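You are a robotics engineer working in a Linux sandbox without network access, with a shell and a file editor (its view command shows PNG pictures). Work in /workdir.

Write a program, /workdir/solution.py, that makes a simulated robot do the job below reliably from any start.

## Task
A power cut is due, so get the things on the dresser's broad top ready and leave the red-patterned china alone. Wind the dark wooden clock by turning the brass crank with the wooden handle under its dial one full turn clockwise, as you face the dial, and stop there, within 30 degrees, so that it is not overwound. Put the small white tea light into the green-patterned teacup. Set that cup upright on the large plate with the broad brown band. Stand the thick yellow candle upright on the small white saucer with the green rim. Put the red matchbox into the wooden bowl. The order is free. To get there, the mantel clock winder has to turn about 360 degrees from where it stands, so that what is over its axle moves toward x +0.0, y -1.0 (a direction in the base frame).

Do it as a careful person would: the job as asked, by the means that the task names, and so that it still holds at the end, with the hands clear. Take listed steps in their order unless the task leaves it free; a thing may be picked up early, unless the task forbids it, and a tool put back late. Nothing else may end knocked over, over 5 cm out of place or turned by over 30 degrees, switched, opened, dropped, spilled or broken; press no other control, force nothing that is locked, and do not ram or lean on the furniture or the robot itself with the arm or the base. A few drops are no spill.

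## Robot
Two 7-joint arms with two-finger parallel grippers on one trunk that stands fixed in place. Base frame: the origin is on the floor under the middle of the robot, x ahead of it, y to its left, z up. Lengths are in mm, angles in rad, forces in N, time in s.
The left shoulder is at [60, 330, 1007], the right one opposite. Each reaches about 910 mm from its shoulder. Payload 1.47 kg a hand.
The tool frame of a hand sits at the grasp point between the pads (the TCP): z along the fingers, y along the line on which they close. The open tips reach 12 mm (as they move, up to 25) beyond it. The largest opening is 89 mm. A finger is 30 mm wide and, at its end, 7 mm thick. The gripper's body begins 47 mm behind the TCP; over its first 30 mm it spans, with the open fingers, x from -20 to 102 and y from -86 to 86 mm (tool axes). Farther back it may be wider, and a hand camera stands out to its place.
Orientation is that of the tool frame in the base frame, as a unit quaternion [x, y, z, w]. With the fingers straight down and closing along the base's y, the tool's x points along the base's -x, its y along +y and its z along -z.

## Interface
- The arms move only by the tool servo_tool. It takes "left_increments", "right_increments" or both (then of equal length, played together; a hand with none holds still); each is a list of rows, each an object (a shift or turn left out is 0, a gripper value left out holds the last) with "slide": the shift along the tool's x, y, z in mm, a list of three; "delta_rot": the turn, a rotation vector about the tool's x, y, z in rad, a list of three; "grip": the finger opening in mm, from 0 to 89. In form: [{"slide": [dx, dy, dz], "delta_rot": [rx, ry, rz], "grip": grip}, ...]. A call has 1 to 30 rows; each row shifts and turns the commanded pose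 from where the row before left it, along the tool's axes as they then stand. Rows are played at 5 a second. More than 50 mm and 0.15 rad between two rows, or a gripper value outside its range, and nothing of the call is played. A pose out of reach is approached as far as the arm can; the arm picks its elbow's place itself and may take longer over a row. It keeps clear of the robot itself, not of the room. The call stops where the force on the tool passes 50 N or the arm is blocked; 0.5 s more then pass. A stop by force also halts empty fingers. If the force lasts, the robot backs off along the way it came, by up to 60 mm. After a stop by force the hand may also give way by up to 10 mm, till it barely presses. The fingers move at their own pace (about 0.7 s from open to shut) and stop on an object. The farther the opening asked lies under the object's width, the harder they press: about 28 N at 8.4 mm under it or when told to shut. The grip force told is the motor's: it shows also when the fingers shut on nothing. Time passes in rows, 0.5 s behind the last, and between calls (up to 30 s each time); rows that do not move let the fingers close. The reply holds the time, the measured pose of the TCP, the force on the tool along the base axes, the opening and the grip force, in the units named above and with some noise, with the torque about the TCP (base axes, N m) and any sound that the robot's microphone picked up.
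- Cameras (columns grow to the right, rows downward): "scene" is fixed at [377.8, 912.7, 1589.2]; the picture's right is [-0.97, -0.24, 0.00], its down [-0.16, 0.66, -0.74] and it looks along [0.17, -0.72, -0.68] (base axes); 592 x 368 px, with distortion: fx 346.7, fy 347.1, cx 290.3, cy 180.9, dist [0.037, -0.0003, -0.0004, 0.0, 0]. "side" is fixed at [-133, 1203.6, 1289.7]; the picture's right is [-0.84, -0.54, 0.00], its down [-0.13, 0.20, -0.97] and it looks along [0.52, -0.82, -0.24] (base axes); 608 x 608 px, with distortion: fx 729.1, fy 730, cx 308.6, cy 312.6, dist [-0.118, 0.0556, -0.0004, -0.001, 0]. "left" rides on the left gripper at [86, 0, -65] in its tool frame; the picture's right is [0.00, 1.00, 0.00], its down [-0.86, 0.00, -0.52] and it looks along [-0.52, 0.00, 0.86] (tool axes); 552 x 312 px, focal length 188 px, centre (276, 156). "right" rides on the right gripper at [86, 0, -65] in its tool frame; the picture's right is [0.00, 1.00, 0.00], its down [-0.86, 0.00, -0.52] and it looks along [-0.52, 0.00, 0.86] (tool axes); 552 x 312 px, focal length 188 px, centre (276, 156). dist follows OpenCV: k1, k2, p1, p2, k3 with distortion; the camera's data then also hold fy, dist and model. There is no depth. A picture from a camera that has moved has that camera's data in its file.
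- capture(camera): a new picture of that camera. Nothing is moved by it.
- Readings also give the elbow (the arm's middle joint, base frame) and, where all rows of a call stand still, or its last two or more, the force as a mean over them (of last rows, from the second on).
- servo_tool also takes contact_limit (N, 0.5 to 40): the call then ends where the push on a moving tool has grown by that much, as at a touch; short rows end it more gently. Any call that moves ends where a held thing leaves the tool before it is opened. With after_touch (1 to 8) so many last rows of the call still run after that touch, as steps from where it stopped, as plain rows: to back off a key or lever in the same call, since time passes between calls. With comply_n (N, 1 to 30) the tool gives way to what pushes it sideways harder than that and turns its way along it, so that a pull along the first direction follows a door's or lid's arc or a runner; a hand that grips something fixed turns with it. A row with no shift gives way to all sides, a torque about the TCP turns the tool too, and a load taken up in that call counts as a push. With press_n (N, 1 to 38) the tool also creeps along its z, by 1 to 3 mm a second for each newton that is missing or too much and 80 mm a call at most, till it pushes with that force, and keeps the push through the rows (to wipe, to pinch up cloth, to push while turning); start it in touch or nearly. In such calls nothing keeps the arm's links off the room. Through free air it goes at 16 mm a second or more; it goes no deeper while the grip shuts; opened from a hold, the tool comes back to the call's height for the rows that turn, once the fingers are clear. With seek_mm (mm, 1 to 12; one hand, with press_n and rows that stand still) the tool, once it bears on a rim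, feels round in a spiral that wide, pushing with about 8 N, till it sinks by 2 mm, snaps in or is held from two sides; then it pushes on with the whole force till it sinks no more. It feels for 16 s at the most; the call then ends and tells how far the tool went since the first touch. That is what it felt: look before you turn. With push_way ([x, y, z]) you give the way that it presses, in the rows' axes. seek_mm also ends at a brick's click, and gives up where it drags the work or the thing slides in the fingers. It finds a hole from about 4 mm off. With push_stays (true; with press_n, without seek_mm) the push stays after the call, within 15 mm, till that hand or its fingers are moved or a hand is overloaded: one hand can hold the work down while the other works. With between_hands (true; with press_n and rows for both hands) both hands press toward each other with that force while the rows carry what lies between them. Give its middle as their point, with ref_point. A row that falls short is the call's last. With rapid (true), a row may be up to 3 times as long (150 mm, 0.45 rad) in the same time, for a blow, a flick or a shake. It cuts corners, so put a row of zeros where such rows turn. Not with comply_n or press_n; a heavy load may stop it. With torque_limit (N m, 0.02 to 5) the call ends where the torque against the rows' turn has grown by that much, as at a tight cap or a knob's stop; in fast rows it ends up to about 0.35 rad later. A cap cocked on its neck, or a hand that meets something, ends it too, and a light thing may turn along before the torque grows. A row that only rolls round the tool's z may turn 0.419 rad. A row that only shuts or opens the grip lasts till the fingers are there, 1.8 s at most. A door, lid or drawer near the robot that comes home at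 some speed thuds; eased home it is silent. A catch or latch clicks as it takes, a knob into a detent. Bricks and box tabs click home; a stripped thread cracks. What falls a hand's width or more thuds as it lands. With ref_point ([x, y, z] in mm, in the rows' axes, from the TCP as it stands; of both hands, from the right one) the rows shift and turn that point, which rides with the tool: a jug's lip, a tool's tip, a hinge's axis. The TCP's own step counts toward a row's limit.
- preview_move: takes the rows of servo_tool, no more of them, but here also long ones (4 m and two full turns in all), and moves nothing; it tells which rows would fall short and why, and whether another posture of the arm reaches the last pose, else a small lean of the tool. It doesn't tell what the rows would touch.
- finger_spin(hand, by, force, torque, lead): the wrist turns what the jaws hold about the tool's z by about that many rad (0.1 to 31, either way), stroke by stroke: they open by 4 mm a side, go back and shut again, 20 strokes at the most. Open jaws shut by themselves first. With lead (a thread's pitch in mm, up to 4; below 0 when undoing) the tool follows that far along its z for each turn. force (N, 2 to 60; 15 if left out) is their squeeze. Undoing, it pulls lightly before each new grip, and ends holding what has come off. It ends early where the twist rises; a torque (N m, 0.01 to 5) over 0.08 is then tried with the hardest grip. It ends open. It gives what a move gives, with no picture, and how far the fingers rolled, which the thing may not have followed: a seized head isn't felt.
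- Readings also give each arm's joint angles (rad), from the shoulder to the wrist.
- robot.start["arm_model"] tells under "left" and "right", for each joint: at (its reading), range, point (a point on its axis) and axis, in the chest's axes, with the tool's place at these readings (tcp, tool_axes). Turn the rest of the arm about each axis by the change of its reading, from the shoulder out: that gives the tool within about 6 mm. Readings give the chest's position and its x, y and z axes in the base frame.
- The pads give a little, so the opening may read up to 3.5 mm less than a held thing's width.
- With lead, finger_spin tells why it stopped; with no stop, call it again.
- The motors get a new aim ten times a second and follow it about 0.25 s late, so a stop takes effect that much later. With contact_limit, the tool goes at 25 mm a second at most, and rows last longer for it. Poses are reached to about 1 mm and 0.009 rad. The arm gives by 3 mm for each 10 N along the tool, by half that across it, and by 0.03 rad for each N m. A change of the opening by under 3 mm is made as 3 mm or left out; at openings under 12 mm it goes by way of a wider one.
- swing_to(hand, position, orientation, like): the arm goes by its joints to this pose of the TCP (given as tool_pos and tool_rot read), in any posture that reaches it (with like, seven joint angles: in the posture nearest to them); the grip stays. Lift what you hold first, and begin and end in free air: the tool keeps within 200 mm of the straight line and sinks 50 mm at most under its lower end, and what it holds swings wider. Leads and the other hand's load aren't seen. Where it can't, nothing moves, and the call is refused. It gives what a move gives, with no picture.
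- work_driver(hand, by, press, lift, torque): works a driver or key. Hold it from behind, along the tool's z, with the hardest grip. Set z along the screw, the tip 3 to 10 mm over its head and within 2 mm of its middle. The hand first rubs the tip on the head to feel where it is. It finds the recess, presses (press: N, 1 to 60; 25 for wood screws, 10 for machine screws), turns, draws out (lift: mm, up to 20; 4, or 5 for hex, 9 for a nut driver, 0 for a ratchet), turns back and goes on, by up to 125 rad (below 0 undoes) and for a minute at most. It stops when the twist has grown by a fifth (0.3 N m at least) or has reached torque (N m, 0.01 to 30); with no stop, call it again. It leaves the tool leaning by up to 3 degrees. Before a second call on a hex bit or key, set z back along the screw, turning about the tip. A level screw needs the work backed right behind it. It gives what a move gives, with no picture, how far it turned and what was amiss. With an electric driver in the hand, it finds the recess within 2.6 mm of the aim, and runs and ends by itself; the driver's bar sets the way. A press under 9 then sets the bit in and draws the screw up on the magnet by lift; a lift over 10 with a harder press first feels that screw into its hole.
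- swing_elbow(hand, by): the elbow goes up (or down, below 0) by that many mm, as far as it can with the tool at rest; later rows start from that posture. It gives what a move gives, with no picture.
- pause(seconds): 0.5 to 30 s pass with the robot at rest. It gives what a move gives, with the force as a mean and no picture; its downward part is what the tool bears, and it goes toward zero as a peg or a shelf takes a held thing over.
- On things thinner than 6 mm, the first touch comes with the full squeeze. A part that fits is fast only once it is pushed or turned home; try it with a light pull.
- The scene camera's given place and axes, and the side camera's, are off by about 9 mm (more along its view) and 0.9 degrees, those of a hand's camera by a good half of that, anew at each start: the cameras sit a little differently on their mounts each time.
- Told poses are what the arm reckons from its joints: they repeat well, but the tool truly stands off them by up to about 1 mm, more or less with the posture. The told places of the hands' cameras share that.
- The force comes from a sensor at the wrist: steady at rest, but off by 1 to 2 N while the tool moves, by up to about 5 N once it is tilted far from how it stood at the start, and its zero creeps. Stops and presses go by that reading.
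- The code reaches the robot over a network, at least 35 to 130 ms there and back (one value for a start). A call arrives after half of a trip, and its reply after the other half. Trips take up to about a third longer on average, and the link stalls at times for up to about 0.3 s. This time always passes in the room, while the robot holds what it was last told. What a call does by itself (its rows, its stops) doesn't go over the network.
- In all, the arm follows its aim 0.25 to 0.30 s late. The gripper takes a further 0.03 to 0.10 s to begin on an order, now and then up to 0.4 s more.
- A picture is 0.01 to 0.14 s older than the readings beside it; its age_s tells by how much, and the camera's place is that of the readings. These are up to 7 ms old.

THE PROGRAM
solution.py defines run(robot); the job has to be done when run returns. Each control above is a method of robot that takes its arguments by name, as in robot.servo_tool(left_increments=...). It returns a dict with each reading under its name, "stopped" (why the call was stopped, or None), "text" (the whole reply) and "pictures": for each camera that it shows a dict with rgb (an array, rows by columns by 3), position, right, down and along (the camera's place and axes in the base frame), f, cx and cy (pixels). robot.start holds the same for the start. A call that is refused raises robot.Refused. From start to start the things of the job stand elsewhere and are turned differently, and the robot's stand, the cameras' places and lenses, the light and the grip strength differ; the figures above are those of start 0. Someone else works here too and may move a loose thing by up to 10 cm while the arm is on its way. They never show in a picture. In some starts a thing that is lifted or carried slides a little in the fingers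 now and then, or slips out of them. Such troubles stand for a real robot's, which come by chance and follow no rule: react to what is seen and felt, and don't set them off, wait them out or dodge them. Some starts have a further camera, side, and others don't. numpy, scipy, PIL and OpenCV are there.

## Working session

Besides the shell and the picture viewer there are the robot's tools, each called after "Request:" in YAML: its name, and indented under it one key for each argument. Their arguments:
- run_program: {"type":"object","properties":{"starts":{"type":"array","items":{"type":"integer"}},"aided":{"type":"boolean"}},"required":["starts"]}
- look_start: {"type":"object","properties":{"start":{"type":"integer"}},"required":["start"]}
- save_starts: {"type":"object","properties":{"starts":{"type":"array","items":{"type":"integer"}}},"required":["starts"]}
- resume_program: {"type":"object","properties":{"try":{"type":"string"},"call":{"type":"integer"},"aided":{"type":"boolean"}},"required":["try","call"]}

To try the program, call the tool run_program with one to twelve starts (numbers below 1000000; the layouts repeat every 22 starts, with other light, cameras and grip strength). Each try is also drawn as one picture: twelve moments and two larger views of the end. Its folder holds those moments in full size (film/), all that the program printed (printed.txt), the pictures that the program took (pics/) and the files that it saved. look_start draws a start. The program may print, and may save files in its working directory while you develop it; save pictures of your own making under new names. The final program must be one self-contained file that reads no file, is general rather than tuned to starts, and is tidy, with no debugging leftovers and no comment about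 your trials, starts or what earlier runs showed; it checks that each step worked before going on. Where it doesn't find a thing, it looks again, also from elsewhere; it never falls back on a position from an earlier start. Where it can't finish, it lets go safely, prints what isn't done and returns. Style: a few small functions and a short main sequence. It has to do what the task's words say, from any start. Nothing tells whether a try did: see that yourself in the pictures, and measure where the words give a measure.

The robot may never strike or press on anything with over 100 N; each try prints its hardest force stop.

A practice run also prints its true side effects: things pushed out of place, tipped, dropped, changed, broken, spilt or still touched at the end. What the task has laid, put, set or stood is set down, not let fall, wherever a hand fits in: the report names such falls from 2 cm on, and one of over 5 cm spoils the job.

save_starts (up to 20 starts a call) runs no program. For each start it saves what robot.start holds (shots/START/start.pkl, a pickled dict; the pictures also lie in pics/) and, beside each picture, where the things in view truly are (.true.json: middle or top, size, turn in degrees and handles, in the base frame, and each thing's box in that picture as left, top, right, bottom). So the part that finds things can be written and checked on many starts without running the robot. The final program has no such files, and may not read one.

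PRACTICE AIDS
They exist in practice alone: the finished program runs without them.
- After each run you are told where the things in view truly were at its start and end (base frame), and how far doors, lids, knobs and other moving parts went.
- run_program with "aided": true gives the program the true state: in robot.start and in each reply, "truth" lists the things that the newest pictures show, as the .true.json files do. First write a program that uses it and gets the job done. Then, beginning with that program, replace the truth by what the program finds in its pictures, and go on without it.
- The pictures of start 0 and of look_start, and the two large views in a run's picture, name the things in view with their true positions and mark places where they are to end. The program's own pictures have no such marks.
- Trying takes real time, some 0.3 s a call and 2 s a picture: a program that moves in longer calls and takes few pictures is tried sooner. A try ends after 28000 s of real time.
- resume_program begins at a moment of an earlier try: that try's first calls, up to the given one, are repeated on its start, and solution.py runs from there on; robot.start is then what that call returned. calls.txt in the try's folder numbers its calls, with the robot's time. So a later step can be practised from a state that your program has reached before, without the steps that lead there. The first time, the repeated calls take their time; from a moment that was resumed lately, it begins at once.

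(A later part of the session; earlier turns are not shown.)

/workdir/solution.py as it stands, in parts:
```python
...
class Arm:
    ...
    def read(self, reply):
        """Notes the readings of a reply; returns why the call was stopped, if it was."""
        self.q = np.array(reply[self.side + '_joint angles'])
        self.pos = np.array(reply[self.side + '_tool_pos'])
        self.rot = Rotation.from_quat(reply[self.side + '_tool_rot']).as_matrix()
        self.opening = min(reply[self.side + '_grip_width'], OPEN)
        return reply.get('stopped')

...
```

```bash
cd /workdir && md5sum solution.py && wc -l solution.py && python3 -c "import ast;ast.parse(open('solution.py').read());print('parses')" && grep -nE "open\(|truth|pickle|imwrite|\.save\(" solution.py; ls runs | grep '^030'; ls runs/030_start118; for d in runs/030_start*; do echo "== $d"; cat $d/printed.txt; done
```

```text
56c6a0108578501e962e1c8357e74c9b  solution.py
1265 solution.py
parses
030_start112
030_start113
030_start114
030_start115
030_start116
030_start117
030_start118
030_start119
030_start120
030_start121
calls.txt
film
film.png
pics
printed.txt
solution.py
== runs/030_start112
candle: the saucer is not where it was
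All done.
== runs/030_start113
candle: the saucer is not where it was
All done.
== runs/030_start114
tea light: the cup is not where it was
candle: the saucer is not where it was
All done.
== runs/030_start115
All done.
== runs/030_start116
candle: the saucer is not where it was
All done.
== runs/030_start117
All done.
== runs/030_start118
matchbox: the right hand fell short
matchbox: the matchbox is not where it was
All done.
== runs/030_start119
candle: the saucer is not where it was
All done.
== runs/030_start120
tea light: the cup is not where it was
candle: the saucer is not where it was
All done.
== runs/030_start121
All done.
```

View /workdir/runs/030_start118/film.png

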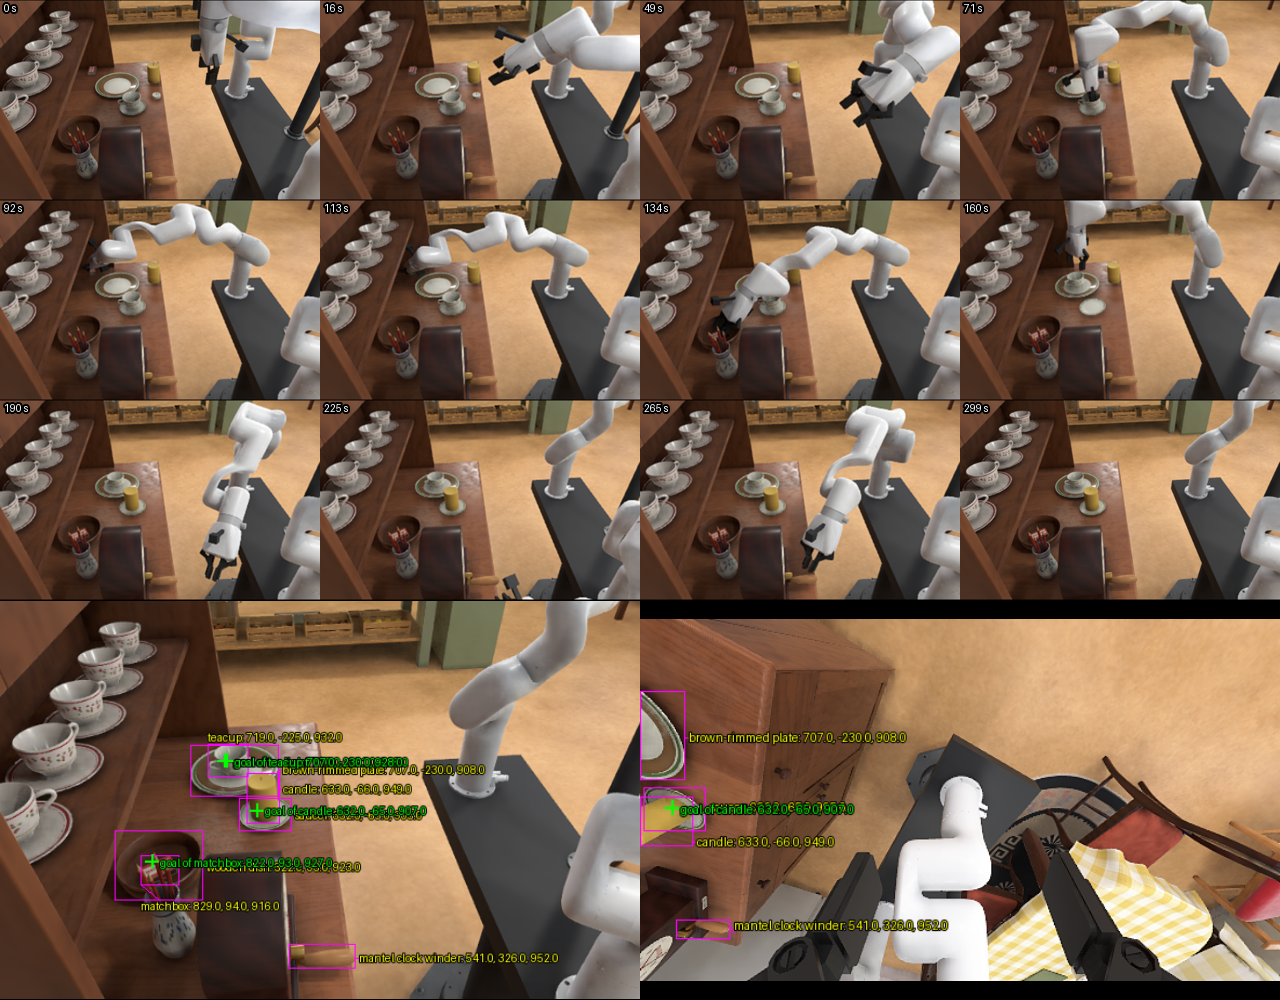

